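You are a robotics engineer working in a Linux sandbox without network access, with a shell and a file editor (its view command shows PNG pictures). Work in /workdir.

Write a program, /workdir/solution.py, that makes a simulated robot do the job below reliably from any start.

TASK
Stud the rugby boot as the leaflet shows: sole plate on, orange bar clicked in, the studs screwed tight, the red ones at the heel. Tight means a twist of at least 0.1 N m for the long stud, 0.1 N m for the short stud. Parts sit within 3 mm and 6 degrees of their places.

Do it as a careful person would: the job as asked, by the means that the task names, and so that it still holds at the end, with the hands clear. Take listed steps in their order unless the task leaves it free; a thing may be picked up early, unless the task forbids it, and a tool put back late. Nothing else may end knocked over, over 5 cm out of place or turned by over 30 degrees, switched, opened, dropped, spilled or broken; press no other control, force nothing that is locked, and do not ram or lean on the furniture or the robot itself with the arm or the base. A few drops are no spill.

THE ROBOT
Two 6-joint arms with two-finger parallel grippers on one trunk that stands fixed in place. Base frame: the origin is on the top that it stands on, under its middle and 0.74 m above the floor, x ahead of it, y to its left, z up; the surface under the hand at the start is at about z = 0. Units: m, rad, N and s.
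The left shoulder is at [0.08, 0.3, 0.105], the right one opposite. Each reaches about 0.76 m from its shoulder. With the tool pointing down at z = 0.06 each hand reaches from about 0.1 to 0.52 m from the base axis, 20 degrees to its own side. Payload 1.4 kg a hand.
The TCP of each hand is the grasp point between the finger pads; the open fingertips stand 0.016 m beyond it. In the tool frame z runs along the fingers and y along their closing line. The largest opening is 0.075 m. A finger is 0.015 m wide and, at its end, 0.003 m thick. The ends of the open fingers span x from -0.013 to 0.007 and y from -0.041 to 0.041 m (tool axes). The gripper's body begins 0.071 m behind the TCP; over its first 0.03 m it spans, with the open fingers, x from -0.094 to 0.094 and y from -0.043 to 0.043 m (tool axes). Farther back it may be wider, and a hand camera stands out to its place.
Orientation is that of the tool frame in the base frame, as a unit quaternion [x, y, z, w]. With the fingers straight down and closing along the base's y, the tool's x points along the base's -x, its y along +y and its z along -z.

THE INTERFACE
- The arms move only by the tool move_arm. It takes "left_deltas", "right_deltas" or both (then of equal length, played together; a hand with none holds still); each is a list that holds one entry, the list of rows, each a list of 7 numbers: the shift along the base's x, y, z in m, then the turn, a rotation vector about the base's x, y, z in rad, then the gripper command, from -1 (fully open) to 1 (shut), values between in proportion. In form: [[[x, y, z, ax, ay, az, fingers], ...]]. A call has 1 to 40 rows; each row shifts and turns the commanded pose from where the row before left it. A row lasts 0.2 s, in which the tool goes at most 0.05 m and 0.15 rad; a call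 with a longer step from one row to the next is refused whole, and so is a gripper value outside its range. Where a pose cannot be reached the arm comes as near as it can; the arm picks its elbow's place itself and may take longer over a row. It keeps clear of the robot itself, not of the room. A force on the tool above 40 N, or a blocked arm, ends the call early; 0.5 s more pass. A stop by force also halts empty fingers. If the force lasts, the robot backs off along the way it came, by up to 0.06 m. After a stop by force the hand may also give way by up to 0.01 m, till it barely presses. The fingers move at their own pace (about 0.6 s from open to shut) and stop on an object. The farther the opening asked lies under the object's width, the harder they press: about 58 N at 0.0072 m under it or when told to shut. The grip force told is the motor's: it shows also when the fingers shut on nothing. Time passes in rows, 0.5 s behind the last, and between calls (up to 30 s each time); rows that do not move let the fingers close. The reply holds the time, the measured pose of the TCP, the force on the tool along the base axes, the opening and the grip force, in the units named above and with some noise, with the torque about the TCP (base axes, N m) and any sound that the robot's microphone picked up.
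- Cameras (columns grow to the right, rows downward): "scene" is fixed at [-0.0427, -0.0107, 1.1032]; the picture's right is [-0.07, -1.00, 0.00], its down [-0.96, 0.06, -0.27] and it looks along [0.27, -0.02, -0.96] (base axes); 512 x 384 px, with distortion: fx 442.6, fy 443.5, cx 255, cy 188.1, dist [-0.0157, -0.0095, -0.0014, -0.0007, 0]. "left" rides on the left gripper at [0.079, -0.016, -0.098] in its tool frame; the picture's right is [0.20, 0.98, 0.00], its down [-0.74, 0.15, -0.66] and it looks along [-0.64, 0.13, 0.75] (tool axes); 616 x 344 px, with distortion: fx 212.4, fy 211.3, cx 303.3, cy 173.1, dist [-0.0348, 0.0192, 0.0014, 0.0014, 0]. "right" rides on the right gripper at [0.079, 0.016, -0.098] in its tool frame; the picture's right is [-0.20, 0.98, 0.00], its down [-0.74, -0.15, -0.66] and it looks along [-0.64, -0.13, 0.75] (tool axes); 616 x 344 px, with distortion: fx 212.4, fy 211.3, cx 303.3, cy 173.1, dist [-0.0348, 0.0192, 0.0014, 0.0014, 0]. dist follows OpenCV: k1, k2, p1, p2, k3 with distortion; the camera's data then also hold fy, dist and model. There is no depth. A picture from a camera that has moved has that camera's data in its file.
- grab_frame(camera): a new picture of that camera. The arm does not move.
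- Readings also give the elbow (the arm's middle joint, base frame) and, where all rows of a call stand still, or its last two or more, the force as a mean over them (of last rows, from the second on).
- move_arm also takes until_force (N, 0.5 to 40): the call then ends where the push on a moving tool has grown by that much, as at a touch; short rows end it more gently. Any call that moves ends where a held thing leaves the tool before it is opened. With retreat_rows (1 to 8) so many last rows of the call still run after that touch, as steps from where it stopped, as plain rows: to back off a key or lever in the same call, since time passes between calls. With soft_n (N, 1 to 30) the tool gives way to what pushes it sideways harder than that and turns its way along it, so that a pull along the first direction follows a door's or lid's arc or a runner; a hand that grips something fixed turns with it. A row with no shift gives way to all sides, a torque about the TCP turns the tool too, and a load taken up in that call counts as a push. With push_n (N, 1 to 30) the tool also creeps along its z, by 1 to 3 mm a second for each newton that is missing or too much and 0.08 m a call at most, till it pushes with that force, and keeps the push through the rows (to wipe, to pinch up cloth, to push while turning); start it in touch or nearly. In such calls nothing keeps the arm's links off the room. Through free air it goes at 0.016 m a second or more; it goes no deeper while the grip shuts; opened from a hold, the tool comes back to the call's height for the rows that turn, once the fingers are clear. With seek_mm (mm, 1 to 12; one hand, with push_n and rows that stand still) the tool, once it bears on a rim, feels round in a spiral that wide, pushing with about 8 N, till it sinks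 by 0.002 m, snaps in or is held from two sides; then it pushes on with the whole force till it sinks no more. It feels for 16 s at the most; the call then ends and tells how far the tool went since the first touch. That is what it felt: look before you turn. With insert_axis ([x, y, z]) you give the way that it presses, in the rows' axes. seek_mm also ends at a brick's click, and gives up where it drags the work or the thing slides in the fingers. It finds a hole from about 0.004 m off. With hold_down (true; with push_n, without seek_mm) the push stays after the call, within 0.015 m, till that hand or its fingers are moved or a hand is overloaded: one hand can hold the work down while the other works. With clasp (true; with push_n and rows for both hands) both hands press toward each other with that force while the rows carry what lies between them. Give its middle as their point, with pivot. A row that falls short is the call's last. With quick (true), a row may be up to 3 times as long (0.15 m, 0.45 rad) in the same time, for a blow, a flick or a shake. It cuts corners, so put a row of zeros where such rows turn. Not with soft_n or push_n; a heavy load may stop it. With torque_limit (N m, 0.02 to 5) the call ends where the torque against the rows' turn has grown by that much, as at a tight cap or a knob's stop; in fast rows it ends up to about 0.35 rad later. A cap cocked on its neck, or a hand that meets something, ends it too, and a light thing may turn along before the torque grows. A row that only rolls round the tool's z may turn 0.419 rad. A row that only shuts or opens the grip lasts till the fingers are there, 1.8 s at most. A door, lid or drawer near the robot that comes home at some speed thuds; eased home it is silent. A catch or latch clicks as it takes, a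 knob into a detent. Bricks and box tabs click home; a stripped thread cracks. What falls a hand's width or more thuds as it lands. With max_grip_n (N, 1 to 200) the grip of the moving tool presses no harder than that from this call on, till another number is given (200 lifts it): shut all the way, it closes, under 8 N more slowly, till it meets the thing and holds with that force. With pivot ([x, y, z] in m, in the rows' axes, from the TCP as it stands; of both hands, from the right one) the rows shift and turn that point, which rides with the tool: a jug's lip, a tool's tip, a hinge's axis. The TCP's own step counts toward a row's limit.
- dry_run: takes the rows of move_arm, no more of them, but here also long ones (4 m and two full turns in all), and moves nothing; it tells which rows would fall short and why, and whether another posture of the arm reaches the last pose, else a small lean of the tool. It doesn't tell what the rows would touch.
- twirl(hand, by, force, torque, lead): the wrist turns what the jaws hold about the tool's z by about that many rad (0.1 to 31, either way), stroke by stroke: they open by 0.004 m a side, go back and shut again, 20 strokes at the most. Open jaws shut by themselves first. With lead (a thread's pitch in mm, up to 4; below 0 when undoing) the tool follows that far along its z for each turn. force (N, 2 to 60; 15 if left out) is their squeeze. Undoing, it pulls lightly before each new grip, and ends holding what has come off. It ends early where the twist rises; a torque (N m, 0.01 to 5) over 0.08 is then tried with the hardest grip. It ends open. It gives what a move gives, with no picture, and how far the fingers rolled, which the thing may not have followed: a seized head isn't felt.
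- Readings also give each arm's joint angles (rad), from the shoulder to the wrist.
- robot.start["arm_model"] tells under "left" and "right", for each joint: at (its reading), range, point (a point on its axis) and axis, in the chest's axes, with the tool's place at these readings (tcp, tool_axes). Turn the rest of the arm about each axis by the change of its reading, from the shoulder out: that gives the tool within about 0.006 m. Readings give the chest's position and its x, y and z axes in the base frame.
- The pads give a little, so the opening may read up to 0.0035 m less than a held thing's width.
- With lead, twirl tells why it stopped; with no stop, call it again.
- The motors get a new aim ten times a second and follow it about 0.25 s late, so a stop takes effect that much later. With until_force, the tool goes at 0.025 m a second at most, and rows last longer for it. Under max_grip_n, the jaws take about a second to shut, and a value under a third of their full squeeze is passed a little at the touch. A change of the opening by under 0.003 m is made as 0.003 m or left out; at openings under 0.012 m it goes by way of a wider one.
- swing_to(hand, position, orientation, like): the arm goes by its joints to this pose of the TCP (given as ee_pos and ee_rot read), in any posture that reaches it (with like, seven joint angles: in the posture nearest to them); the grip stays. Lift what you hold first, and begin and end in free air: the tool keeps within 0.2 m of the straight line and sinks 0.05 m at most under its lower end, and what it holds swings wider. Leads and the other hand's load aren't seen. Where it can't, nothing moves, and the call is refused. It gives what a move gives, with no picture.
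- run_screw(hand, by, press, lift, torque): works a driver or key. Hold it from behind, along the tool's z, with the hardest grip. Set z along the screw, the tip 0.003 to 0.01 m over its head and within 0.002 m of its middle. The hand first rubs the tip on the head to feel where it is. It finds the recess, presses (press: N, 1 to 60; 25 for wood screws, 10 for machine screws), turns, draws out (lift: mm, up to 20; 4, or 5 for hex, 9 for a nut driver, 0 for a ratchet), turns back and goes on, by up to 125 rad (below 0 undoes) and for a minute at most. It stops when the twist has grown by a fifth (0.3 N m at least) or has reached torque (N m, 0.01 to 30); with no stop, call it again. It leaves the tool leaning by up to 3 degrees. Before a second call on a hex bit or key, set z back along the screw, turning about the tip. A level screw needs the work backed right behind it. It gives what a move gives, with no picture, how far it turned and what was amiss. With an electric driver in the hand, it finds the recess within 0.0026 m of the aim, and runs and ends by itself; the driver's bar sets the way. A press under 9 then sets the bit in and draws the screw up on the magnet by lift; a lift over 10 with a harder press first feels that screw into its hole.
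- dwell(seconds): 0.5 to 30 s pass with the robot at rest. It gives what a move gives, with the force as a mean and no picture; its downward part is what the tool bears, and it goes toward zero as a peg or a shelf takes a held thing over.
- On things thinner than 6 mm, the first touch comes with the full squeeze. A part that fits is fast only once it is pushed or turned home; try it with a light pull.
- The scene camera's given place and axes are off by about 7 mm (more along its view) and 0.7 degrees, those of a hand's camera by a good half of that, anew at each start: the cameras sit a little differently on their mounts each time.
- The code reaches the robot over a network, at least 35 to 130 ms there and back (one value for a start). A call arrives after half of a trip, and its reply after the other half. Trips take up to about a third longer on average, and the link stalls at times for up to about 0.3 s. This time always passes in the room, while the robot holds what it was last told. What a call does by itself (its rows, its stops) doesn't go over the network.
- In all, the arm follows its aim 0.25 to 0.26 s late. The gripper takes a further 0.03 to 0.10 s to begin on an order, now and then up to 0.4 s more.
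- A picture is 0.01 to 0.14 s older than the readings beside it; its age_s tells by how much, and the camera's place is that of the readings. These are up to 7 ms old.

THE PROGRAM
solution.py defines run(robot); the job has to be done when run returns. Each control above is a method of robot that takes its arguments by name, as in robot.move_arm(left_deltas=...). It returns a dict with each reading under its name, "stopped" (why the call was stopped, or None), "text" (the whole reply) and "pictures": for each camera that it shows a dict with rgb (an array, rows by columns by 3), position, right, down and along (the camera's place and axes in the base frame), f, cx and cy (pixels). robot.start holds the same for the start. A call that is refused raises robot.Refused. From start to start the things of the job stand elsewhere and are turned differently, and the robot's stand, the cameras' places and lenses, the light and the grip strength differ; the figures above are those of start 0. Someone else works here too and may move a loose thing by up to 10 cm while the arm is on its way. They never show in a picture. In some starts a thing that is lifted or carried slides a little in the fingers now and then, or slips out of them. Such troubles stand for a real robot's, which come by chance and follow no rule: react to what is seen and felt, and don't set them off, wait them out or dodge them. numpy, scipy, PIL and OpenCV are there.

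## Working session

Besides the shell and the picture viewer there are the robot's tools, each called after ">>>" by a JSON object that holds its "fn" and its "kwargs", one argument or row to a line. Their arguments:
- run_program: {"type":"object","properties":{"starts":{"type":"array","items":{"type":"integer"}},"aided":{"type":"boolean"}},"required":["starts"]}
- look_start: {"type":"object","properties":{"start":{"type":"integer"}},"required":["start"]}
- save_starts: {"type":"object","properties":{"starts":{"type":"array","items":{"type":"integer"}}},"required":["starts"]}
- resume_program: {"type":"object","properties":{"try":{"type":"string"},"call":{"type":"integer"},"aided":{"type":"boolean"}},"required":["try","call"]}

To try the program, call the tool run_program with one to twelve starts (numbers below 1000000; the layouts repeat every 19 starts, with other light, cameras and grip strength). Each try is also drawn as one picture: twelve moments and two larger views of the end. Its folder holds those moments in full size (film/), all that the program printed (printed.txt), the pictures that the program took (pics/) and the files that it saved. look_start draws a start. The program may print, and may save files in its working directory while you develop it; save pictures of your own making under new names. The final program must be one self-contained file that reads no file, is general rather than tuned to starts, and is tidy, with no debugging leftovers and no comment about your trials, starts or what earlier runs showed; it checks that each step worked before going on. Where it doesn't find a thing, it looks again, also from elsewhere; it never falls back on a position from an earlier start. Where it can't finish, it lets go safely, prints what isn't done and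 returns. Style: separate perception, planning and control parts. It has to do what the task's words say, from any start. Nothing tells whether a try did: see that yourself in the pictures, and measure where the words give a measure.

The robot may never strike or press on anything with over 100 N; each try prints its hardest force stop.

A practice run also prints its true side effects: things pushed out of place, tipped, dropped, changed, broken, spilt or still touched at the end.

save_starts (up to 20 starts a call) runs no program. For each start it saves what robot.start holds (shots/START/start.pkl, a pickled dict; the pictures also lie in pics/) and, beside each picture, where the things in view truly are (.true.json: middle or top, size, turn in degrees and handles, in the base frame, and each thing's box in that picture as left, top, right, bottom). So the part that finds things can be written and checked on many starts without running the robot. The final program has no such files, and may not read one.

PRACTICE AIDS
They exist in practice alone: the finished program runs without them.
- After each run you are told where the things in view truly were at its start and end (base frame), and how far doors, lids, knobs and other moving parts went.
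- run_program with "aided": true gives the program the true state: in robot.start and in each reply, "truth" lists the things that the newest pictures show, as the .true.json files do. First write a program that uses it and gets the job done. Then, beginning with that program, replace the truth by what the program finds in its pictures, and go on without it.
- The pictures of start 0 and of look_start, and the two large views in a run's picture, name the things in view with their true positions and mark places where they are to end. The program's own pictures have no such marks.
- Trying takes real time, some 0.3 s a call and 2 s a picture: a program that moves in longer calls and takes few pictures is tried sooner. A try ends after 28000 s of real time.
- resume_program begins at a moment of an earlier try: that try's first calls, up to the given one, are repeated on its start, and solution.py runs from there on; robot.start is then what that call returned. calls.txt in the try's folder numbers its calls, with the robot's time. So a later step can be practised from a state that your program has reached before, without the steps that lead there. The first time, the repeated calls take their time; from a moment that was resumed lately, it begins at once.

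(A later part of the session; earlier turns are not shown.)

```bash
cd /workdir && cat dev/p5_map.py dev/p7_scene.py
```

```text
# ======================================================================================
# Perception: the map, which calibrates the arms as it grows
# ======================================================================================


class Thing:
    """Something in one place; once it has moved, a new Thing stands for it. Rough things calibrate little."""

    def __init__(self, name, rest, spread, rough=1):
        self.name, self.T, self.rest, self.spread, self.rough = name, rest, rest, np.array(spread, float), rough


class Sighting:
    """A fit as a measurement. Without a thing it is one of the fingers, and tells how the camera is mounted."""

    SLOP = np.array([0.0002] * 3 + [0.0012] * 3)          # what the calibration leaves open of a camera's pose

    def __init__(self, view, fit, thing=None):
        self.calibration, self.q, self.lag, self.thing = view.calibration, view.q, view.lag, thing
        self.back = inv(fit.M)
        R, lever = self.back[:3, :3], np.cross(self.back[:3, 3], self.back[:3, :3].T).T
        slop = np.block([[R, lever], [0 * R, R]]) * self.SLOP * (0 if thing is None else thing.rough)
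        self.whiten = np.linalg.inv(np.linalg.cholesky(fit.cover + slop @ slop.T))


class Map:
    def __init__(self, calibrations):
        self.calibrations, self.sightings = list(calibrations), []

    def add(self, view, fit, thing=None):
        self.sightings.append(Sighting(view, fit, thing))

    def adjust(self, rounds=2):
        """Move the things and calibrate the cameras so that all sightings agree (robust Gauss-Newton)."""
        things = list(dict.fromkeys(s.thing for s in self.sightings if s.thing is not None))
        spreads = [c.SPREAD.ravel() for c in self.calibrations] + [thing.spread for thing in things]
        spread, ends = np.concatenate(spreads), np.cumsum([len(part) for part in spreads])
        columns = dict(zip(self.calibrations + things, np.split(np.arange(ends[-1]), ends[:-1])))
        for _ in range(rounds):
            off = np.concatenate([(c.values - c.USUAL).ravel() for c in self.calibrations]
                                 + [untwist(inv(thing.rest) @ thing.T) for thing in things])
            normal, pull = np.diag(spread ** -2), off / spread ** 2
            for calibration in self.calibrations:
                own = [s for s in self.sightings if s.calibration is calibration]
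                for sighting, miss, J in zip(own, *self.linearise(calibration, own)):
                    used = np.r_[columns[calibration], columns.get(sighting.thing, [])].astype(int)
                    J, weight = J[:, :len(used)], 1 / (1 + miss @ miss / 30)
                    normal[np.ix_(used, used)] += weight * J.T @ J
                    pull[used] += weight * J.T @ miss
                    sighting.misfit = norm(miss)
            step = -np.linalg.solve(normal, pull)
            for calibration in self.calibrations:
                calibration.values = calibration.values + step[columns[calibration]].reshape(-1, 6)
            for thing in things:
                thing.T = thing.T @ twist(step[columns[thing]])

    @staticmethod
    def linearise(calibration, sightings, tiny=1e-6):
        """The sightings' whitened misfits, and their slopes by the arm's values and by each thing's twist."""
        if not sightings:
            return [], []
        q, lag, back, whiten = (np.array([getattr(s, name) for s in sightings]) for name in ("q", "lag", "back", "whiten"))
        fixed = np.array([s.thing is not None for s in sightings])[:, None, None]
        places = np.array([np.eye(4) if s.thing is None else s.thing.T for s in sightings])

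        def misfit(values, nudge=np.eye(4)):
            camera = np.where(fixed, calibration.camera(q, lag, values), calibration.lens(values))
            return (whiten @ untwist(back @ inv(camera) @ places @ nudge)[..., None])[..., 0]

        values = calibration.values
        miss = misfit(values)
        moved = [misfit(values + change.reshape(values.shape)) for change in tiny * np.eye(values.size)]
        moved += [misfit(values, twist(change)) for change in tiny * np.eye(6)]
        return miss, (np.stack(moved, axis=-1) - miss[..., None]) / tiny

# ======================================================================================
# Perception: the scene
# ======================================================================================

WIDE = np.array([0.02] * 3 + [0.08] * 3)
NARROW = np.array([0.004] * 3 + [0.02] * 3)


def box_corners(box):
    return apply(box.T, box.half * [(x, y, z) for x in (-1, 1) for y in (-1, 1) for z in (-1, 1)])


class Scene:
    """What is known of the room, from the hands' pictures."""

    def __init__(self, robot, arms):
        self.robot, self.arms, self.overhead = robot, arms, FixedCamera(robot.start["pictures"]["scene"])
        self.map = Map([arm.calibration for arm in arms] + [self.overhead])
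        self.things, self.views = {}, []

    def frame(self, name):
        return self.things[name].T

    def furniture(self):
        """Boxes round the large things, by name."""
        boxes = {"mast": [Box(pose(), (-0.1, -0.06, 0), (0.07, 0.06, 1.2))]}
        for name, thing in self.things.items():
            boxes[name] = [Box(thing.T, low, high) for low, high in BULK.get(name, ())]
        return boxes

    def look(self, arm=None):
        """A picture of an arm's camera, or of the scene camera, with the robot in it marked as unseen."""
        if arm is None:
            view = View(self.robot.grab_frame(camera="scene")["pictures"]["scene"], self.overhead)
        else:
            view = arm.look()
            if view.opening > FULL_OPENING - 0.001:
                self.see_fingers(view)
            view = view.past_hand()
        for other in self.arms:
            if other is not arm:
                shape = other.shape()
                view.hide_balls(shape.balls(other.q[None])[0], shape.radii + 0.01)
        return view

    def see_fingers(self, view):
        edges, M = finger_edges(FULL_OPENING), inv(view.calibration.lens())
        known = sum(s.thing is None and s.calibration is view.calibration for s in self.map.sightings)
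        shifts = [(0, 0)] if known > 1 else [(x, y) for x in (-0.004, 0, 0.004) for y in (-0.004, 0, 0.004)]
        fits = [track(view, edges, shifted(M, (x, y, 0)), [0.005] * 3 + [0.012] * 3, (7, 4, 2, 1.5)) for x, y in shifts]
        fit = max(fits, key=lambda fit: fit.matched)
        if fit.share > 0.7 and known < 5:
            self.map.add(view, fit)
            self.map.adjust(1)

    def unobstructed(self, view, name):
        """The view without what the leaflet and the boot hide of a thing."""
        hiding = {"leaflet": ("boot",), "boot": ()}.get(name, ("boot", "leaflet"))
        boxes, to_camera = self.furniture(), inv(view.camera)
        return view.without([apply(to_camera, box_corners(box)) for key in hiding for box in boxes.get(key, ())])

    def follow(self, view, name, spread=NARROW):
        """Fit a known thing near its place; a good fit goes into the map."""
        M = inv(view.camera) @ self.frame(name)
        fit = track(self.unobstructed(view, name), KINDS[name].model, M, spread)
        if fit.share < 0.6 or fit.matched < KINDS[name].enough:
            return None
        self.map.add(view, fit, self.things[name])
        return fit

    def discover(self, views, name):
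        """Search whole pictures for a thing. It counts as a new one unless it is about where it was."""
        kind, seen = KINDS[name], [self.unobstructed(view, name) for view in views]
        best, most = None, 1.3 * kind.enough
        for guess in search(seen, kind, 3):
            fits = [(view, track(view, kind.model, inv(view.camera) @ guess, WIDE, (8, 5, 3, 2, 1.5))) for view in seen]
            fits = [(view, fit) for view, fit in fits if fit.share > 0.7 and fit.matched > 0.5 * kind.enough
                    and kind.stands(view.camera @ fit.M)]
            if sum(fit.matched for _, fit in fits) > most:
                best, most = fits, sum(fit.matched for _, fit in fits)
        if best is None:
            return False
        view, fit = max(best, key=lambda pair: pair[1].matched)
        T, known = view.camera @ fit.M, self.things.get(name)
        if known is None or norm(known.T[:3, 3] - T[:3, 3]) > 0.08:
            place = T @ inv(kind.rest)
            rest = flat_pose(*place[:2, 3], heading(place[:, 0])) @ kind.rest
            self.things[name] = Thing(name, rest, kind.spread, kind.rough)
        for view, fit in best:
            if self.frame(name)[:3, 0] @ T[:3, 0] < 0:
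                fit = track(view, kind.model, fit.M @ pose(rotation=rot(np.pi * Z)), NARROW)
            self.map.add(view, fit, self.things[name])
        return True

    def take_in(self, views):
        """Find the large things in the first pictures of the room."""
        missed = []
        for view in views:
            for name in ("boot", "plate", "holder"):
                if (name in self.things and self.follow(view, name)) or self.discover([view], name):
                    self.map.adjust()
                else:
                    missed.append((view, name))
        for name in KINDS:
            if name not in self.things and self.discover(views, name):
                self.map.adjust()
        for view, name in missed:
            if name in self.things:
                self.follow(view, name)
        self.map.adjust()
        self.views += views
```

```bash
cd /workdir && cat dev/p6_arm.py dev/p8_job.py dev/dbg.py dev/y1.py tmp/r.py
```

```text
# ======================================================================================
# Control: one arm
# ======================================================================================


class Trouble(Exception):
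    """A step did not go as planned; it may be tried again."""


class Arm:
    """Moves one arm by joint paths. Its joints are soft and stick, so each aim leads its joint a little."""

    FRICTION = np.array([0.006, 0.014, 0.013, 0.012, 0.011, 0.010])       # rad
    STIFFNESS = np.array([80, 80, 80, 10, 5, 5])                           # N m / rad
    MOUNTS = {"left": (0.07864, -0.0162, -0.0977, -0.6, -0.4881, 1.3049),
              "right": (0.07864, 0.0162, -0.0977, -0.515, -0.6322, 1.6907)}

    def __init__(self, robot, hand):
        self.robot, self.hand = robot, hand
        self.chain = Chain(robot.start["arm_model"][hand], np.array(robot.start["chest position"]))
        self.calibration = Calibration(self.chain, twist(np.array(self.MOUNTS[hand])))
        self.friction, self.offset = self.FRICTION.copy(), np.zeros(6)
        self.q, self.lag = None, np.zeros(6)
        self.read(robot.start)
        self.aim, self.fingers, self.load = self.q.copy(), 1 - 2 * self.opening / FULL_OPENING, ()

    def read(self, reply):
        q = (np.array(reply[self.hand + "_joint angles"])[self.chain.JOINTS] - self.chain.zero) * self.chain.sign
        J = self.chain.jacobian(q)[:3]
        miss = reply[self.hand + "_ee_pos"] - self.chain.forward(q)[:3, 3]
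        q = q + J.T @ np.linalg.solve(J @ J.T + 0.35 ** 2 * np.eye(3), miss)
        if self.q is not None:
            self.lag = np.clip(self.lag + (abs(q - self.q) > 0.0012) * (q - self.q) / 0.003, -1, 1)
        self.q, self.opening, self.reply = q, reply[self.hand + "_opening"], reply

    @property
    def tool(self):
        return self.calibration.tool(self.q, self.lag)

    def shape(self, opening=None, load=None):
        return Shape(self.chain, self.calibration.lens()[:3, 3], self.opening if opening is None else opening,
                     self.load if load is None else load)

    def motors(self, T):
        return self.calibration.motors(T)

    def look(self):
        picture = self.robot.grab_frame(camera=self.hand)["pictures"][self.hand]
        return View(picture, self.calibration, self.q, self.lag, self.opening)

    def play(self, aims, rest=1, fingers=None, **options):
        """Send joint aims as rows, then `rest` still rows. Returns why the robot stopped early, or None."""
        rows, last = [], self.chain.forward(self.aim)
        for k, aim in enumerate(aims):
            T = self.chain.forward(aim)
            step = np.r_[T[:3, 3] - last[:3, 3], rotvec(T[:3, :3] @ last[:3, :3].T)]
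            count = int(max(1, np.ceil(norm(step[:3]) / 0.049), np.ceil(norm(step[3:]) / 0.148)))
            self.fingers = self.fingers if fingers is None else fingers[k]
            rows += [[*map(float, step / count), float(self.fingers)]] * count
            self.aim, last = aim, T
        rows += [[0.0] * 6 + [float(self.fingers)]] * rest
        for first in range(0, len(rows), 40):
            self.read(self.robot.move_arm(**{self.hand + "_deltas": [rows[first:first + 40]]}, **options))
            if self.reply["stopped"]:
                self.aim, self.offset = self.q.copy(), np.zeros(6)
                return self.reply["stopped"]
        return None

    def leading(self, path):
        """The aims that take the joints along a path, and the way that each joint goes last."""
        aims, reached, way = [], self.q, np.zeros(6)
        for q in path:
            moves = abs(q - reached) > 0.0008
            reached, way = np.where(moves, q, reached), np.where(moves, np.sign(q - reached), way)
            aims.append(reached + self.offset + way * self.friction)
        return np.array(aims), way

    def drive(self, path, touching=False, rest=1, **options):
        """Go along a joint path, one point a row."""
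        if not (self.chain.slack(path) > -0.002).all() and self.chain.slack(path).min() < self.chain.slack(self.q):
            raise Trouble("the arm does not reach there")
        aims, way = self.leading(path)
        stopped = self.play(aims, rest, **options)
        if stopped and not options:
            raise Trouble(stopped)
        if not touching and not stopped:
            short = np.clip(path[-1] - self.q, -0.012, 0.012) * abs(way)
            self.offset += 0.3 * short
            self.friction = np.clip(self.friction + 0.2 * short * way, 0.4 * self.FRICTION, 2 * self.FRICTION)
        return stopped

    def follow(self, poses, **options):
        """Take the tool through these true poses."""
        path, lag, last = [], self.lag, self.motors(self.tool)
        for q in self.motors(poses):
            lag, last = np.clip(lag + (q - last) / 0.003, -1, 1), q
            path.append(q - self.calibration.values[2] * lag)
        return self.drive(np.array(path), **options)

    def line(self, T, step=0.012, point=PINCH, **options):
        return self.follow(between(self.tool, T, step, point), **options)

    def travel(self, goal, obstacles, step=0.035):
        """Go to a joint vector by a free path."""
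        corners = find_path(self.shape(), self.q, goal, obstacles)
        if corners is None:
            raise Trouble("no free path")
        self.drive(paced(self.chain, [self.q, *corners], step), rest=2)

    def grip(self, opening, rest=1, **options):
        self.fingers = float(np.clip(1 - 2 * opening / FULL_OPENING, -1, 1))
        self.play([], rest, **options)
        return self.opening

# ======================================================================================
# The job
# ======================================================================================

# Joint vectors of the left arm with the hand above everything and its camera on the table.
OVERVIEWS = np.array([(-0.5, -0.4, 1.33, 1.5, 0, 0), (-0.35, 0, 1.15, 1.5, -0.7, 1.9),
                      (0.35, -0.2, 1.3, 1.5, -0.5, 1.8), (-0.7, -0.2, 1.2, 1.5, 0.6, -1.8)])
REST = np.array([0.1, -0.5, 1.5, 1.3, 0, 0])
MIRROR = {"left": np.ones(6), "right": np.array([-1, 1, 1, 1, -1, -1])}


class Job:
    def __init__(self, robot):
        self.arms = [Arm(robot, hand) for hand in HANDS]
        self.scene = Scene(robot, self.arms)

    def obstacles(self, arm, but=()):
        boxes = [box for name, own in self.scene.furniture().items() if name not in but for box in own]
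        other = next(other for other in self.arms if other is not arm)
        shape = other.shape()
        return boxes + [Balls(shape.balls(other.q[None])[0], shape.radii + 0.01)]

    def survey(self):
        for arm in self.arms:
            arm.fingers = -1
            arm.drive(paced(arm.chain, [arm.q, arm.q - (0, 0.7, 0, 0, 0, 0), REST * MIRROR[arm.hand]], 0.035))
        views = [self.scene.look()]
        for arm in self.arms:
            for q in OVERVIEWS:
                arm.drive(paced(arm.chain, [arm.q, q * MIRROR[arm.hand]], 0.04), rest=2)
                views.append(self.scene.look(arm))
            arm.drive(paced(arm.chain, [arm.q, REST * MIRROR[arm.hand]], 0.04))
        self.scene.take_in(views)

    def go_look(self, arm, point, distance, side=None, slant=0.5):
        """Bring the camera to look at a point, as nearly as may be toward `side` and this far off the vertical."""
        lens, obstacles = arm.calibration.lens(), self.obstacles(arm)
        spot = apply(lens, distance * np.array([0, -0.3, 0.954]))
        poses = np.array([at(point, tool_axes(yaw, lean), spot)
                          for yaw in np.radians(np.arange(0, 360, 15)) for lean in np.arange(-0.6, 0.9, 0.15)])
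        q = arm.motors(poses)
        poses, q = poses[arm.chain.slack(q) > 0.06], q[arm.chain.slack(q) > 0.06]
        if len(q):
            eyes = (poses @ lens)[:, :3, 3]
            way = (point - eyes) / distance
            sight = point - way[:, None] * np.linspace(0.03, distance, 12)[:, None]
            cost = abs(np.arccos(-way[:, 2]) - slant) + norm((q - arm.q) * JOINT_WEIGHT)
            cost += 0 if side is None else 0.5 * abs(wrap(np.arctan2(way[:, 1], way[:, 0]) - side))
            cost += 5 * (np.min([obstacle.distance(sight).min(1) for obstacle in obstacles], axis=0) < 0.005)
            cost[arm.shape().clearance(q, obstacles) < 0.015] = np.inf
            if np.isfinite(cost.min()):
                arm.travel(q[cost.argmin()], obstacles)
                return self.scene.look(arm)
        raise Trouble("no place to look from")

import pickle,time,traceback
np.set_printoptions(precision=4, suppress=True, linewidth=170)
LOG=[]; TRUTH={}
_look=Arm.look; _read=Arm.read; _play=Arm.play
class Spy:
    def __init__(s,r): s.r=r; s.start=r.start; s.Refused=r.Refused; s.truth=[]; s.clock=0; s.tag=''
    def __getattr__(s,n):
        def f(**k):
            r=getattr(s.r,n)(**k); s.clock=r.get('clock',s.clock)
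            if r.get('truth'): s.truth=r['truth']
            if n=='grab_frame':
                s.pic=r['pictures'][k['camera']]
                if k['camera']=='scene':
                    p=dict(s.pic); p['rgb']=cv2.imencode('.png',p['rgb'])[1]; LOG.append(('view',dict(hand=None,pic=p,truth=s.truth,clock=s.clock,tag=s.tag)))
            return r
        return f
def look(arm):
    v=_look(arm); p=dict(arm.robot.pic); p['rgb']=cv2.imencode('.png',p['rgb'])[1]
    LOG.append(('view',dict(hand=arm.hand,pic=p,q=arm.q,lag=arm.lag,opening=arm.opening,truth=arm.robot.truth,clock=arm.robot.clock,tag=arm.robot.tag,values=arm.calibration.values))); return v
def play(arm,aims,*a,**k):
    q0=arm.q; r=_play(arm,aims,*a,**k)
    LOG.append(('play',dict(hand=arm.hand,q0=q0,aims=np.array(aims),aim=arm.aim,q=arm.q,stopped=r,k=k,clock=arm.robot.clock,tag=arm.robot.tag,friction=arm.friction.copy(),offset=arm.offset.copy(),tool=arm.tool,opening=arm.opening,force=arm.reply[arm.hand+'_wrist_force'],torque=arm.reply[arm.hand+'_wrist_torque'],truth=arm.robot.truth))); return r
Arm.look=look; Arm.play=play
def run(robot):
    robot=Spy(robot); LOG.append(('start',{**robot.start,'pictures':{'scene':{**robot.start['pictures']['scene'],'rgb':None}}}))
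    try: work(robot)
    finally: pickle.dump(LOG,open('log.pkl','wb'))
def work(robot):
    job=Job(robot); truth={}
    _l=job.scene.look
    def look(arm=None):
        v=_l(arm)
        for t in robot.truth: truth[(t['name'],round(t['centre'][0],2),round(t['centre'][1],2))]=t
        return v
    job.scene.look=look
    robot.tag='survey'; job.survey(); truth.update({(t['name'],round(t['centre'][0],2),round(t['centre'][1],2)):t for t in robot.truth}); L,R=job.arms
    small=[t for t in truth.values() if t['name'] in('short stud','long stud','torsion bar')]
    _o=job.obstacles
    job.obstacles=lambda arm,but=(): _o(arm,but)+[Balls([t['centre'] for t in small],[0.03 if 'bar' in t['name'] else 0.016 for t in small])]
    def shot(arm,P,d,side,slant,tag):
        robot.tag=tag
        try: v=job.go_look(arm,np.array(P),d,side,slant)
        except Trouble as e: LOG.append(('note',(tag,str(e)))); return
        if any([job.scene.follow(v,n) for n in job.scene.things if n!='leaflet']): job.scene.map.adjust()
    B=job.scene.frame('boot')
    for arm in job.arms:
        own=sorted([t for t in small if (t['centre'][1]>0)==(arm is L)],key=lambda t:t['centre'][1])
        for side in (-1.2,0.8): shot(arm,B[:3,3],0.24,side*(1 if arm is L else -1),0.8,'boot')
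        for t in own:
            shot(arm,t['centre'],0.17,None,0.4,t['name'])
        arm.travel(REST*MIRROR[arm.hand],job.obstacles(arm))
    print({n:(t.T[:3,3].round(3).tolist(),round(np.degrees(heading(t.T[:,0])))) for n,t in job.scene.things.items() if n in('boot',)},len(job.scene.things),[x[1] for x in LOG if x[0]=='note'])
# replay helpers: exec after building solution.py parts
import pickle,glob,sys,time,os
for f in open('/workdir/parts.txt').read().split(): exec(open('/workdir/'+f).read())
np.set_printoptions(precision=4, suppress=True, linewidth=170)
class FakeRobot:
    def __init__(s,start): s.start=start; s.pic=None
    def grab_frame(s,camera): return {'pictures':{camera:s.pic}}
def load(run):
    return pickle.load(open(f'/workdir/runs/{run}/log.pkl','rb'))
def replay(run):
    """yields (job, arm, entry) with arm state set for each view"""
    L=load(run)
    if 'pictures' not in L[0][1]: L[0][1]['pictures']=pickle.load(open('/workdir/shots/%d/start.pkl'%int(run.split('start')[1]),'rb'))['pictures']
    robot=FakeRobot(L[0][1]); job=Job(robot); arms={a.hand:a for a in job.arms}
    for kind,e in L[1:]:
        if kind=='play': arms[e['hand']].q=e['q']; arms[e['hand']].opening=e['opening']
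        if kind=='view':
            a=arms.get(e['hand'])
            if a: a.q,a.lag,a.opening=e['q'],e['lag'],e['opening']
            p=dict(e['pic']); p['rgb']=cv2.imdecode(p['rgb'],1); robot.pic=p
            yield job,a,e
def show(view,s=1):
    img=np.clip(255*(np.maximum(view.rgb,0)/255)**0.75,0,255).astype(np.uint8)
    return cv2.resize(img,None,fx=s,fy=s,interpolation=cv2.INTER_CUBIC)
def draw(view,model,M,img=None,s=2,col=(0,255,0)):
    if img is None: img=show(view,s)
    e=model.seen_from(inv(M)[:3,3]); p,a=edge_pixels(view,e,M)
    for u in p:
        if u[0]>0: cv2.circle(img,tuple(int(x) for x in ((u+0.5)*s-0.5)*16),12,col,-1,cv2.LINE_AA,4)
    return img
def grid(ims,cols,out='/workdir/tmp/a.png'):
    ims=list(ims)
    while len(ims)%cols: ims.append(ims[0]*0)
    cv2.imwrite(out,np.vstack([np.hstack(ims[i:i+cols]) for i in range(0,len(ims),cols)])[...,::-1])
def crop(img,c,r,size=200):
    s=size/(2*r); M=np.array([[s,0,size/2-s*c[0]],[0,s,size/2-s*c[1]]])
    return cv2.warpAffine(img,M,(size,size),flags=cv2.INTER_CUBIC)
def text(img,t,y=12,col=(255,255,0)): cv2.putText(img,t,(2,y),0,0.4,col,1,cv2.LINE_AA); return img
class DV(View):
    def __init__(s,d,early=False):
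        s.__dict__.update({k:d[k] for k in('focal','centre','dist','truth','tag','hand')}); s._c=d['early'] if early else d['cam']
        s.rgb=cv2.GaussianBlur(cv2.imdecode(d['png'],1).astype(np.float32),(0,0),0.6); s.open=np.unpackbits(d['open'])[:d['shape'][0]*d['shape'][1]].reshape(d['shape']).astype(np.float32)
    camera=property(lambda s:s._c)
def dataset(n):
    return pickle.load(open(glob.glob(f'/workdir/tmp/ds_*_start{n}.pkl')[0],'rb'))
def wire(v,img,P,col=(0,255,0),s=1):
    P=np.array(P); P=np.vstack([np.linspace(a,b,12) for a,b in zip(P,P[1:])]); p=v.pixels(P); p=p[p[:,0]>-900]
    cv2.polylines(img,[np.round(((p+.5)*s-.5)*16).astype(np.int32)],False,col,1,cv2.LINE_AA,4)
```

```bash
cd /workdir && cat tmp/t14.py; echo ------; cat tmp/t17.py; echo -----; cat tmp/t18.py; echo ----; cat dev/x11.py; ls runs
```

```text
exec(open('/workdir/tmp/r.py').read())
NAME={'long':'long stud','short':'short stud','bar':'torsion bar'}
def hidden(v,things):
    boxes=[Box(things[n],lo,hi) for n in('boot','leaflet','plate') for lo,hi in BULK[n]]+[Box(pose((0.06,s*0.3,0)),(-0.05,-0.105,0),(0.045,0.105,0.02)) for s in(-1,1)]
    bodies=[box_corners(b) for b in boxes]+[np.vstack([ring(0.055,0,12),ring(0.055,0.045,12)]),np.vstack([ring(0.035,0.04,8),ring(0.03,0.5,8)-(0.12,0,0)])]
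    return v.without([apply(inv(v.camera),b) for b in bodies],2)
ims=[]
for n in map(int,sys.argv[1:]):
    d=dataset(n); th=d['things0']; V=[hidden(DV(x,True),th) for x in d['views'] if x['tag']=='survey' and (x['hand'] or n!=9)]
    H=Box(th['holder'],*BULK['holder'][0]); ground=lambda p:0.015*(H.distance(p*(1,1,0)+(0,0,0.005))<0)
    plan=TablePlan(); plan.add(V,ground)
    tr={}
    for x in d['views']:
        if x['tag']=='survey':
            for t in x['truth']: tr[(t['name'],round(t['centre'][0],2),round(t['centre'][1],2))]=t
    line=f'{n:2d} '
    for k in PIECES:
        T=np.array([t['centre'][:2] for t in tr.values() if t['name']==NAME[k]]); line+=f' |{k[0]}{len(T)}: '
        for p,s in plan.spots(k,0.08)[:len(T)+2]:
            e=norm(T-p[:2]).min(); line+=f'{s*100:.0f}'+(' ' if e<0.025 else f'x{p[:2].round(2)} ' if s>0.2 else 'x ')
    line+=' || '; th=d['things']; H=Box(th['holder'],*BULK['holder'][0])
    for x in d['views']:
        k={v:k for k,v in NAME.items()}.get(x['tag'])
        if k is None: continue
        v=hidden(DV(x),th); ts=[t for t in x['truth'] if t['name']==x['tag']]
        if not ts: continue
        t=min(ts,key=lambda t:norm(v.pixels(np.array(t['centre']))-(303,105)))
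        pl=TablePlan(); pl.add([v],ground); sp=pl.spots(k)
        if not sp: line+='NONE '; continue
        p,s=min(sp,key=lambda s:norm(s[0]-t['centre'])); g=float(ground(p)); t0=time.time()
        rests=[(PIECES[k].lying(*a),0.01*(i>0)) for i,a in enumerate(PIECES[k].attitudes)]+([(pose(),0)] if g>0 else [])
        part=locate(DV(x),k,p,g,rests,np.radians(np.arange(0,360,6)),0.012 if k=='bar' else 0.008)
        tilt=np.degrees(part.tilt); yaw=np.degrees(heading(part.T[:,2] if 20<tilt<160 and k!='bar' else part.T[:,0]))
        err=wrap(yaw-t['yaw']+(30 if k!='bar' and tilt<20 else 0),180 if k=='bar' else 60 if tilt<20 else 360); bad=abs(err)>6 or abs(tilt-t['tilt'])>4
        line+=f"{k[0]}{part.score*100:.0f}"+(f"[yaw {err:.0f} tilt {tilt:.0f}/{t['tilt']}] " if bad else ' ')
        if bad: M=inv(v.camera)@part.T; ims.append(text(crop(draw(v,PIECES[k].model,M,s=5),v.pixels(part.middle)*5,5*0.025*212/norm(M[:3,3]),200),f"{n} {err:.0f} {tilt:.0f}/{t['tilt']}"))
    print(line)
print(time.time()-t0)
if ims: grid(ims[:18],6)
------
exec(open('/workdir/tmp/r.py').read())
def stud_solid(length):
    corner = HEX_FLATS / np.sqrt(3)
    pieces = [(corner, 0, corner, HEX_HEIGHT, 6), (0.0076, HEX_HEIGHT-0.001, 0.0061, length, 20), (0.0023, 0.001, 0.0023, -SHANK, 10)]
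    return Solid([np.vstack([ring(r0, z0, n), ring(r1, z1, n)]) for r0, z0, r1, z1, n in pieces], 0.0015)
MOD={k:stud_solid(STUD_LENGTH[k]) for k in STUD_LENGTH}
SEG={}
for k,m in MOD.items():
    P=m.edges.points; A=m.edges.along
    d=norm(P[:,None]-P)+np.eye(len(P)); par=abs(A@A.T)>0.9; SEG[k]=np.where(par,d,1).min(1).clip(0.001,0.0025)
yaws=np.radians(np.arange(0,360,6)); B=[]
for it in pickle.load(open('tmp/close2.pkl','rb')):
    v=DV.__new__(DV); v.__dict__=it['d']; v.rgb=v.rgb.astype(np.float32); v.open=v.open.astype(np.float32); k=it['k']; pc=PIECES[k]
    rests=[pc.lying(*a) for a in pc.attitudes]+([pose()] if it['g']>0 else []); tilts=[a[0] for a in pc.attitudes]+[0]; H=[]
    px=norm(it['p']-v.camera[:3,3])/v.focal[0]
    for r,tl in zip(rests,tilts):
        for y in yaws[:10 if tl in(0,180) else 60]:
            M=inv(v.camera)@flat_pose(*it['p'][:2],y,it['g'])@r; e=MOD[k].seen_from(inv(M)[:3,3]); p,a=edge_pixels(v,e,M)
            idx=norm(e.points[:,None]-MOD[k].edges.points).argmin(1)
            ln=norm(v.project(apply(M,e.points+e.along*SEG[k][idx,None]))-p)*px
            H.append((tl,y,p.astype(np.float32),np.c_[a[:,0]**2-a[:,1]**2,2*a.prod(1)].astype(np.float32),ln))
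    c=np.round(v.pixels(it['p'])).astype(int)-60; pad=cv2.copyMakeBorder(v.rgb,60,60,60,60,cv2.BORDER_REPLICATE)[c[1]+60:c[1]+180,c[0]+60:c[0]+180].copy()
    B.append(dict(n=it['n'],k=k,t=it['t'],px=px,c=c,rgb=pad,H=H,mean=v.rgb.mean()))
pickle.dump(B,open('tmp/bench.pkl','wb'))
-----
import pickle,cv2,numpy as np,sys
B=pickle.load(open('/workdir/tmp/bench.pkl','rb'))
wrap=lambda a,p:(a+p/2)%p-p/2
def grain(rgb,mode,s0,chroma):
    L=np.log(rgb+8) if mode=='log' else rgb/(np.median(rgb)+8)
    m=L.mean(2,keepdims=True); L=m+chroma*(L-m)
    gx,gy=(cv2.Sobel(L,cv2.CV_32F,*o,scale=1/8) for o in((1,0),(0,1))); xx,xy,yy=(gx*gx).sum(2),(gx*gy).sum(2),(gy*gy).sum(2); st=np.sqrt(xx+yy+1e-9)
    return (np.dstack([xx-yy,2*xy])/(st*(st+s0))[...,None]).astype(np.float32)
for mode,s0,chroma in eval(sys.argv[1]):
    S=[]
    for b in B:
        G=grain(b['rgb'],mode,s0,chroma); r=np.ceil(0.008/b['px']); st=np.arange(-r,r+1); sh=(np.stack(np.meshgrid(st,st),-1).reshape(-1,1,2)-b['c']).astype(np.float32)
        S.append(np.array([(tl,y,(cv2.remap(G,sh+p,None,cv2.INTER_LINEAR).reshape(len(sh),-1)@(w*ln[:,None]).ravel()).max()*1000,ln.sum()*1000) for tl,y,p,w,ln in b['H']]))
    out=[]
    for c in (0,0.1,0.15,0.2,0.3):
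        mg=[]; bad=[]
        for b,s in zip(B,S):
            t=b['t']; sc=s[:,2]-c*s[:,3]
            ok=(s[:,0]==0) if t['tilt']<5 else (abs(s[:,0]-t['tilt'])<25)&(abs(wrap(np.degrees(s[:,1])-t['yaw'],360))<20)
            mg.append(sc[ok].max()/sc[~ok].max()-1)
            if mg[-1]<0: bad.append((b['n'],b['k'][0],int(s[sc.argmax(),0])))
        mg=np.array(mg); out.append(f"c{c}: bad {(mg<0).sum()} p10 {np.percentile(mg,10):.2f} med {np.median(mg):.2f}")
    print(mode,s0,chroma,' | '.join(out))
----
def near(r,name,P): return min(things(r,name),key=lambda t:norm(np.array(t['centre'])-P))
def one(L,R,obs,name,C,yaw,tilt,half,alpha,H,byaw,Lpose):
    axis=direction(yaw)*np.cos(tilt)-np.sin(tilt)*Z      # towards the cone
    S=np.array(C)-half*axis                               # seat
    A=tool_axes(yaw,-alpha); hexc=S+0.0045*axis
    BACK=np.array([-0.008,0,0.016])
    T=at(hexc,A,np.array([-0.004,0,0.009])); T[2,3]+=0.002-apply(T,BACK)[2]
    R.g=0.0
    UP=at(apply(T,PINCH)+0.05*Z,tool_axes(yaw,-alpha+0.2)); R.travel(UP,obs); R.shot()
    R.reach(shifted(T,0.015*Z),1); R.shot()
    R.reach(T,3); R.shot(); R.show('at stud',name)
    R.grip(0); R.shot(); R.show('gripped',name)
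    inhand=apply(inv(R.T),S); inhand[1]=0; print('inhand',inhand)
    R.reach(UP,1);R.shot();R.show('lifted',name)
    beta=np.pi/2-alpha+tilt
    A=tool_axes(byaw,beta)
    R.travel(at(H+0.07*Z,A,inhand),obs); R.shot(); R.show('over',name); print('hole',H,apply(R.T,inhand))
    L.travel(Lpose,obs)
    R.reach(at(H+0.03*Z,A,inhand),1); R.shot()
    R.reach(at(H+0.011*Z,A,inhand),4); R.shot(); L.shot(); R.show('near',name); print(apply(R.T,inhand))
    R.line(at(H-0.001*Z,A,inhand),0.002,free=False); R.shot(); L.shot(); R.show('down',name); print(apply(R.T,inhand))
    P=apply(R.T,inhand)
    R.follow(between(at(P,R.T[:3,:3],inhand),at(H+0.002*Z,tool_axes(byaw-0.5,beta),inhand),0.01,0.05,inhand),free=False); R.shot(); L.shot(); R.show('turned',name); print(apply(R.T,inhand))
    base=R.q.copy(); R.push(3*Z,inhand,base); R.show('pull',name); print(apply(R.T,inhand))
    R.push(0*Z,inhand,base); R.grip(0.035); R.shot(); L.shot(); R.show('open',name)
    R.line(shifted(R.T,0.06*Z))
def work(robot,L,R,obs):
    obs=[o for o,t in zip(obs,[0,0,0]+TRUTH0) if not t or t['name'] not in('sole plate','torsion bar')]
    L.g=1; J=L.chain.jacobian(L.q); L.lead=(J.T@np.r_[0,0,-14,0,0,0])/L.KP
    L.line(shifted(L.T,0.04*Z)); L.travel(pose((0.3,0.4,0.2),tool_axes(0,0.3)),obs)
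    B=shifted(OBJ0['boot'],0.0014*Z)
    H=apply(B,HOLES[0])
    one(L,R,obs,'long stud',(0.43,-0.173,0.009),np.radians(2),np.radians(10),0.007,0.15,H,0.5,pose(H+(0.0,0.10,0.05),tool_axes(-1.3,0.5)))
    H=apply(B,HOLES[2])
    one(L,R,obs,'short stud',(0.428,-0.287,0.0085),np.radians(61),0,0.005,0.45,H,0.5,pose(H+(0.0,0.10,0.06),tool_axes(-1.3,0.5)))
002_start5
003_start0
004_start4
005_start0
006_start0
007_start0
008_start0
009_start0
010_start0
011_start0
012_start0
013_start0
014_start0
015_start0
016_start0
017_start0
018_start0
019_start0
020_start0
020_start1
020_start2
020_start3
020_start4
020_start5
021_start0
022_start0
023_start0
023_start3
023_start9
024_start0
024_start9
025_start9
026_start0
026_start2
026_start7
027_start1
027_start10
027_start11
027_start12
027_start13
027_start2
027_start3
027_start4
027_start5
027_start6
027_start8
027_start9
```

View /workdir/start0/pics/000_scene.png

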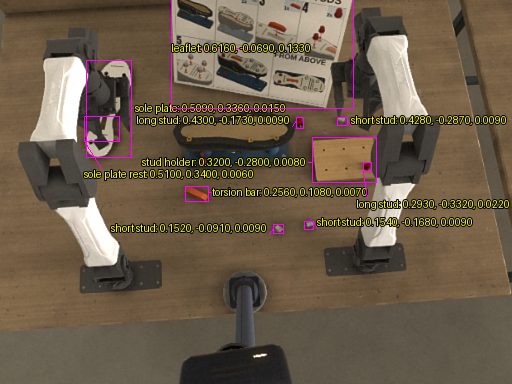

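```bash
cd /workdir && cat mkx; cat dev/x_arm.py; echo -----; cat dev/x9.py | head -70
```

```text
#!/bin/bash
cd /workdir; cat dev/p0_geom.py dev/p1_plan.py dev/p2_calib.py dev/cal0.py dev/x_arm.py "$@" > solution.py; python -c "import solution"

import pickle,time
np.set_printoptions(precision=4, suppress=True, linewidth=170)
LOG=[]
PINCH=np.array([-0.002,0,0.010])
def at(point,R,inhand=PINCH): return pose(np.array(point)-R@inhand,R)
def between(A,B,step=0.01,turn=0.06,inhand=PINCH):
    a,b=apply(A,inhand),apply(B,inhand); w=rotvec(B[:3,:3]@A[:3,:3].T); n=int(max(1,np.ceil(norm(b-a)/step),np.ceil(norm(w)/turn)))
    return np.array([at(a+(b-a)*k/n,rot(w*k/n)@A[:3,:3],inhand) for k in range(1,n+1)])
class Arm:
    DEAD=np.array([0.004,0.013,0.013,0.0105,0.011,0.0095])
    def __init__(s,robot,h):
        s.r=robot;s.h=h;st=robot.start
        s.chain=Chain(MODEL[h],np.array([0,0,0.105]))
        s.read(st); s.lead=np.zeros(6); s.lag=np.zeros(6); s.g=-1.
        m=np.array(MOUNT[h]); s.cal=Calibration(s.chain,m); s.cal.values=np.array(CAL0[h])
    def read(s,r):
        s.M=pose(r[s.h+'_ee_pos'],Rotation.from_quat(r[s.h+'_ee_rot']).as_matrix()); s.last=r
        q=(np.array(r[s.h+'_joint angles'])[s.chain.JOINTS]-s.chain.zero)*s.chain.sign; J=s.chain.jacobian(q)[:3]
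        s.q=q+J.T@np.linalg.solve(J@J.T+0.35**2*np.eye(3),s.M[:3,3]-s.chain.forward(q)[:3,3])
    @property
    def T(s): return s.cal.tool(s.q,s.lag)
    def shape(s,load=()): return Shape(s.chain,s.cal.mount[:3,3],(1-s.g)/2*0.075,load)
    def call(s,name,tag='',**k):
        r=getattr(s.r,name)(**k); LOG.append((name,tag,k,r))
        if 'clock' in r: s.read(r)
        return r
    def rows(s,rows,tag='',**k): return s.call('move_arm',tag,**{s.h+'_deltas':[[[float(v) for v in r] for r in rows]]},**k)
    def drive(s,path,rest=1,tag='',free=True,**k):
        assert np.isfinite(path).all() and (s.chain.slack(path)>0.0).all(),('out of reach',path[-1])
        cmd=s.chain.forward(s.q+s.lead); prev=s.q.copy(); lead=s.lead.copy(); rows=[]; lag=s.lag.copy()
        for q in path:
            mv=abs(q-prev)>0.0008; lag=np.where(mv,np.sign(q-prev),lag); lead=np.where(mv,s.DEAD*lag,lead); prev=np.where(mv,q,prev)
            T=s.chain.forward(prev+lead); d=T[:3,3]-cmd[:3,3]; w=rotvec(T[:3,:3]@cmd[:3,:3].T); n=int(max(1,np.ceil(norm(d)/0.048),np.ceil(norm(w)/0.145)))
            rows+=[np.r_[d/n,w/n,s.g]]*n; cmd=T
        rows+=[np.r_[np.zeros(6),s.g]]*rest
        for i in range(0,len(rows),40):
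            r=s.rows(rows[i:i+40],tag,**k)
            if r['stopped']: print('  stopped',tag,r['stopped']);break
        s.err=s.q-path[-1]; s.lag=lag; s.lead=lead if free else prev+lead-s.q
        return r
    def follow(s,Ts,**k):
        q=s.cal.motors(Ts); lag=s.lag.copy(); prev=s.cal.motors(s.T); out=[]
        for x in q:
            lag=np.clip(lag+(x-prev)/0.003,-1,1); prev=x; out.append(x-s.cal.values[2]*lag)
        return s.drive(np.array(out),**k)
    def line(s,T,step=0.01,turn=0.06,**k): return s.follow(between(s.T,T,step,turn),**k)
    def reach(s,T,n=2,step=0.01,tol=0.0005):
        for i in range(n):
            s.line(T,step); e=apply(s.T,PINCH)-apply(T,PINCH); print('  reach',(s.err*1000).round(1),(e*1000).round(1))
            if norm(e)<tol: break
    def travel(s,T,obs,load=()):
        q=s.cal.motors(T); assert s.chain.slack(q)>0.02,('unreachable',q)
        q0=s.q; path=find_path(s.shape(load),q0,q,obs); assert path is not None
        Q=[]
        for c in path: Q+=list(joint_line(q0,c,0.025)); q0=c
        s.drive(np.array(Q),tag='travel'); print('  travel',(s.err*1000).round(1))
    KP=np.array([80,80,80,10,10,10.])
    def push(s,F,point,base,n=3,rest=2,M=0):
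        J=s.chain.jacobian(s.q); tau=J.T@np.r_[F,np.cross(s.T[:3,:3]@point,F)+M]
        a=s.chain.forward(s.q+s.lead); aim=base+tau/s.KP; b=s.chain.forward(aim); assert s.chain.slack(aim)>0,aim
        r=s.rows([np.r_[(b[:3,3]-a[:3,3])/n,rotvec(b[:3,:3]@a[:3,:3].T)/n,s.g]]*n+[np.r_[np.zeros(6),s.g]]*rest); s.lead=aim-s.q; return r
    def grip(s,opening,n=4,**k):
        s.g=float(np.clip(1-2*opening/0.075,-1,1)); r=s.rows([np.r_[np.zeros(6),s.g]]*n,'grip',**k); print('  grip',r[s.h+'_opening'],r[s.h+'_grasp_force']); return r
    def shot(s,tag=''):
        r=s.call('grab_frame',tag,camera=s.h); LOG[-1][3]['state']=(s.q,s.lag,s.T,s.cal.camera(s.q,s.lag)); return r
    def show(s,tag,name=None):
        r=s.last; P=apply(s.T,PINCH); extra=[l for l in r['text'].split('\n') if not l.startswith(('clock','left_','right_','chest','left j','right j','truth'))]
        print(tag,'t',r['clock'],'pinch',(P*1000).round(1),'F',r[s.h+'_wrist_force'],'M',r[s.h+'_wrist_torque'],'op',r[s.h+'_opening'],r['stopped'],extra)
        if name:
            ts=things(r,name)
            if ts: t=min(ts,key=lambda t:norm(np.array(t['centre'])-P)); print('      ',{k:v for k,v in t.items() if k not in('box','size')})
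def things(r,name): return [t for t in r.get('truth',[]) if t['name']==name]
def room(st,boot):
    obs=[Box(boot,(-0.16,-0.06,0.04),(0.16,0.06,0.15)),Box(boot,(-0.15,-0.09,0),(0.15,0.06,0.08)),Box(pose(),(-0.1,-0.06,0),(0.07,0.06,1))]
    for t in TRUTH0:
        T=flat_pose(*t['centre'][:2],np.radians(t['yaw'])); sx,sy,sz=t['size']
        if t['name']=='leaflet':
            obs.append(Box(T@pose((0,-0.0965,0),rot(-0.47*X)),(-0.21,0,0),(0.21,0.1,0.3)))
        else: obs.append(Box(T,(-sx/2,-sy/2,0),(sx/2,sy/2,t['foot_top_z'][1])))
    return obs
HOLES=np.array([(-0.106,0.0212,0),(-0.106,-0.0212,0),(0.035,0.027,0),(0.035,-0.0322,0),(0.094,0.018,0),(0.094,-0.0313,0)])*1.006
def run(robot):
    LOG.append(('start','',{},robot.start))
    try: work(robot,Arm(robot,'left'),Arm(robot,'right'),room(robot.start,flat_pose(0.37,0,-np.pi/2)))
    finally: pickle.dump(LOG,open('log.pkl','wb'))
-----
def work(robot,L,R,obs):
    obs=[o for o,t in zip(obs,[0,0,0]+TRUTH0) if not t or t['name'] not in('sole plate','torsion bar')]
    L.g=1; J=L.chain.jacobian(L.q); L.lead=(J.T@np.r_[0,0,-14,0,0,0])/L.KP
    L.line(shifted(L.T,0.04*Z)); L.travel(pose((0.3,0.4,0.2),tool_axes(0,0.3)),obs)
    S=np.array([0.293,-0.332,0.015]); B=shifted(OBJ0['boot'],0.0014*Z); H=apply(B,HOLES[1])
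    A=tool_axes(0.0,0.6)
    R.g=0.0
    R.travel(at(S+0.05*Z,A),obs)
    R.reach(at(S+0.012*Z,A)); R.shot(); R.show('at stud','long stud')
    R.grip(0); R.show('gripped','long stud')
    inhand=apply(inv(R.T),S); inhand[1]=0; print('inhand',inhand)
    R.reach(at(S+0.06*Z,A),1);R.show('lifted','long stud')
    A=tool_axes(0.95,0.6)
    R.travel(at(H+0.04*Z,A,inhand),obs); R.shot(); R.show('over','long stud'); print('hole',H,apply(R.T,inhand))
    R.reach(at(H+0.010*Z,A,inhand),4); R.shot(); R.show('near','long stud'); print(apply(R.T,inhand))
    R.line(at(H-0.001*Z,A,inhand),0.002,free=False); R.shot(); R.show('down','long stud'); print(apply(R.T,inhand))
```

```bash
cd /workdir && for f in dev/x6.py dev/x7.py dev/x8.py; do echo "--- $f"; cat $f; done; ls runs/022_start0 runs/022_start0/pics | head -30; cat runs/022_start0/printed.txt | cut -c1-220 | head -60
```

```text
--- dev/x6.py
def work(robot,L,R,obs):
    B=shifted(OBJ0['boot'],0.0014*Z); L.g=1-2*0.04/0.075
    obs=[o for o,t in zip(obs,[0,0,0]+TRUTH0) if not t or t['name']!='sole plate']
    TIP=np.array([-0.002,0,0.016]); lean=0.35
    BAR=flat_pose(0.256,0.108,np.radians(61-180))
    G=at((0,0,0.0085),tool_axes(0,lean),TIP)
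    L.line(shifted(L.T,0.02*Z+0.03*Y))
    L.travel(shifted(BAR@G,0.04*Z),obs); L.shot()
    L.reach(BAR@G,3); L.shot(); L.show('at bar','torsion bar')
    L.grip(0); L.show('gripped','torsion bar')
    G=inv(BAR)@L.T; G[1,3]=0; print(G)
    L.reach(shifted(BAR@G,0.05*Z),1);L.shot();L.show('lifted','torsion bar')
    SL=B@pose((-0.0382,-0.001,0))
    L.travel(shifted(SL@G,0.035*Z),obs); L.shot(); L.show('over','torsion bar'); print(SL[:3,3])
    L.reach(shifted(SL@G,0.004*Z),4); L.shot(); L.show('near','torsion bar'); print((L.T@inv(G))[:3])
    L.line(shifted(SL@G,-0.008*Z),0.002,free=False); L.shot(); L.show('down','torsion bar'); print((L.T@inv(G))[:3])
--- dev/x7.py
def work(robot,L,R,obs):
    L.g=1; L.shot()
    for k in range(14):
        r=L.rows([[0,0,-0.001,0,0,0,1]]*3+[[0]*6+[1]]*2); L.show('push','torsion bar')
        if r['stopped'] or 'click' in r['text']: break
    print({k:v for k,v in r.items() if not k.startswith(('left','right','truth','text'))})
    L.rows([[0,0,0.001*(k+1),0,0,0,1]]*3+[[0]*6+[1]]*2); L.show('eased','torsion bar')
    L.grip(0.03); L.show('open','torsion bar')
    L.line(shifted(L.T,0.05*Z)); L.shot(); L.show('up','torsion bar')
--- dev/x8.py
def work(robot,L,R,obs):
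    B=shifted(OBJ0['boot'],0.0014*Z); L.g=1
    TIP=np.array([0.004,0,0.016]); G=at((0,0,0.010),tool_axes(0.5,0.45),TIP); SL=B@pose((-0.0382,-0.001,0))
    L.reach(shifted(SL@G,0.02*Z),1); L.reach(shifted(SL@G,0.004*Z),3); L.shot(); L.show('near','torsion bar')
    L.line(shifted(SL@G,-0.001*Z),free=False); base=L.q+L.lead; print(L.lead)
    for f in range(2,40,2):
        r=L.push(-f*Z,TIP,base); L.show('push %d'%f,'torsion bar')
        if r['stopped'] or 'click' in r['text']: break
    print({k:v for k,v in r.items() if not k.startswith(('left','right','truth','text'))})
    L.push(0*Z,TIP,base); L.line(shifted(L.T,0.05*Z)); L.shot(); L.show('up','torsion bar')
runs/022_start0:
calls.txt
film
film.png
log.pkl
pics
printed.txt
solution.py

runs/022_start0/pics:
095_right.json
095_right.png
097_right.json
097_right.png
102_right.json
102_right.png
104_right.json
104_right.png
106_right.json
106_right.png
109_right.json
109_right.png
112_right.json
112_right.png
118_right.json
118_right.png
119_left.json
119_left.png
121_right.json
121_right.png
  travel [ 4.3  7.  -0.2  3.1 -1.5 -1.5]
  travel [ 3.3 -0.9 -8.2  7.3 -1.9  1.2]
  reach [  0.9 -12.1   3.1   8.3  -0.1  -4.2] [-2.  -0.1  4.4]
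  reach [  1.5 -13.4   4.1  16.2   1.2  -4.2] [-3.9 -0.2  5.4]
  reach [-0.6 -0.6 -2.9 -6.8 -6.5  0.8] [ 2.7 -0.4  0.1]
  reach [ 0.5  6.8 -2.8  0.4 -1.6 -3.7] [ 1.  -2.5 -1.9]
at stud t 124.7 pinch [ 426.4 -175.6    6.9] F [-1.6, -1.0, 6.5] M [-0.09, -0.19, 0.0] op 0.0378 None []
       {'name': 'long stud', 'centre': [0.43, -0.173, 0.009], 'yaw': 2.0, 'tilt': 100, 'foot_top_z': [-0.002, 0.019]}
  grip 0.0186 58.6
gripped t 126.3 pinch [ 425.9 -174.6    6.7] F [-2.0, -0.9, 6.1] M [-0.06, -0.09, 0.03] op 0.0186 None []
       {'name': 'long stud', 'centre': [0.43, -0.172, 0.009], 'yaw': 1.0, 'tilt': 100, 'foot_top_z': [-0.002, 0.019]}
inhand [0.0013 0.     0.0069]
  reach [ -7.2  33.1  10.4 -28.7   2.1   6.7] [  3.4  -1.7 -15.2]
lifted t 128.4 pinch [ 428.8 -174.9   43.7] F [9.9, 2.8, 1.4] M [0.07, 0.09, 0.04] op 0.0183 None []
       {'name': 'long stud', 'centre': [0.432, -0.174, 0.045], 'yaw': 170.0, 'tilt': 89, 'foot_top_z': [0.036, 0.054]}
  travel [-1.4 -7.4  0.9  6.1 11.9  8.3]
over t 136.8 pinch [391.1 107.3 218.3] F [-0.6, 0.2, 3.4] M [-0.07, 0.08, 0.09] op 0.0183 None []
       {'name': 'long stud', 'centre': [0.39, 0.107, 0.222], 'yaw': -150.0, 'tilt': 0, 'foot_top_z': [0.208, 0.236]}
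hole [0.391  0.1044 0.143 ] [0.3885 0.1058 0.2149]
  travel [  3.7  -3.3   0.3 -15.7  -5.7  -0.5]
  reach [  2.8   2.3  -2.2  -6.3 -13.8   2.9] [ 0.4 -0.6  1.2]
  reach [  1.1  -1.7  -1.7 -15.1   1.2   0.8] [-0.2  1.2  4.9]
  reach [  1.9   0.2  -1.2 -16.6   4.2   0.9] [-0.9  2.2  4.1]
  reach [  1.1   0.3  -1.1 -16.6   5.   -0.2] [-0.5  1.9  4. ]
  reach [  1.   -0.9  -0.7 -14.3   5.   -0.2] [-0.6  1.7  3.9]
near t 146.1 pinch [393.  107.5 161.3] F [-1.2, 2.0, 3.9] M [-0.26, 0.09, -0.18] op 0.0183 None []
       {'name': 'long stud', 'centre': [0.391, 0.107, 0.165], 'yaw': -151.0, 'tilt': 2, 'foot_top_z': [0.151, 0.18]}
[0.3904 0.1061 0.1579]
down t 148.8 pinch [393.  107.4 162. ] F [-2.4, 0.2, 6.5] M [-0.31, 0.18, -0.09] op 0.0183 None []
       {'name': 'long stud', 'centre': [0.391, 0.107, 0.167], 'yaw': -151.0, 'tilt': 3, 'foot_top_z': [0.152, 0.182]}
[0.3905 0.1061 0.1585]
turned t 151.8 pinch [397.9 101.2 152.4] F [-0.7, -7.4, 3.4] M [0.05, -0.03, 0.1] op 0.0183 None []
       {'name': 'long stud', 'centre': [0.396, 0.102, 0.157], 'yaw': 179.0, 'tilt': 2, 'foot_top_z': [0.142, 0.171]}
[0.3949 0.1013 0.1492]
pull t 153.5 pinch [400.6  98.8 153.9] F [0.6, 0.9, -1.3] M [0.02, -0.05, 0.01] op 0.0183 None []
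       {'name': 'long stud', 'centre': [0.396, 0.101, 0.157], 'yaw': 179.0, 'tilt': 5, 'foot_top_z': [0.142, 0.172]}
[0.3975 0.0992 0.1507]
  grip 0.0351 0.0
open t 156.6 pinch [400.3 100.7 153.3] F [1.0, 2.4, 2.2] M [-0.01, 0.16, -0.13] op 0.0351 None []
       {'name': 'long stud', 'centre': [0.39, 0.109, 0.154], 'yaw': -174.0, 'tilt': 41, 'foot_top_z': [0.135, 0.173]}
  travel [  -4.1   -1.6  -20.7   14.6   -7.6 -103.1]
  reach [  0.4   2.8 -13.7   4.1   8.1   1.6] [1.9 2.  0.8]
  reach [  1.7 -10.5  -6.6  26.   -0.3   0.4] [-2.5 -0.3  7.1]
  reach [-1.3 -8.1  4.   5.  -5.7 -0.3] [-1.1  0.5  3.1]
  reach [ 3.1  2.6 -1.3 -1.2 -5.3 -2.4] [ 0.6  0.5 -0.4]
at stud t 171.0 pinch [ 427.2 -288.9    9.6] F [-9.9, -2.2, 3.6] M [0.23, -0.29, 0.23] op 0.0381 None []
       {'name': 'short stud', 'centre': [0.428, -0.287, 0.009], 'yaw': 61.0, 'tilt': 90, 'foot_top_z': [0.0, 0.017]}
  grip 0.0183 58.4
gripped t 172.6 pinch [ 429.8 -288.     8.2] F [-9.7, -2.1, 2.1] M [-0.06, 0.01, 0.01] op 0.0183 None []
       {'name': 'short stud', 'centre': [0.43, -0.287, 0.009], 'yaw': 164.0, 'tilt': 90, 'foot_top_z': [0.0, 0.017]}
inhand [0.0026 0.     0.0118]
  reach [ -1.5  26.6  16.1 -19.3   2.4   1.3] [ -1.   -0.4 -13.3]
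lifted t 174.8 pinch [ 425.7 -289.8   46.7] F [9.5, 3.3, -1.1] M [-0.09, -0.04, -0.05] op 0.018 None []
       {'name': 'short stud', 'centre': [0.426, -0.29, 0.046], 'yaw': -110.0, 'tilt': 80, 'foot_top_z': [0.035, 0.057]}
  travel [  2.8   8.  -14.   12.1 -17.1  -1.1]
over t 180.9 pinch [399.7 -39.5 218.8] F [3.3, 3.7, 4.0] M [-0.16, 0.05, -0.05] op 0.018 None []
       {'name': 'short stud', 'centre': [0.4, -0.038, 0.218], 'yaw': -152.0, 'tilt': 1, 'foot_top_z': [0.206, 0.23]}
hole [ 0.3966 -0.0375  0.143 ] [ 0.3994 -0.0398  0.2138]
  travel [-3.1 -1.5 -2.3 15.2 -5.2 -5.1]
  reach [ 0.8 -3.8  5.3 -6.2 -5.  -5.9] [-0.1 -0.5  0.5]
```

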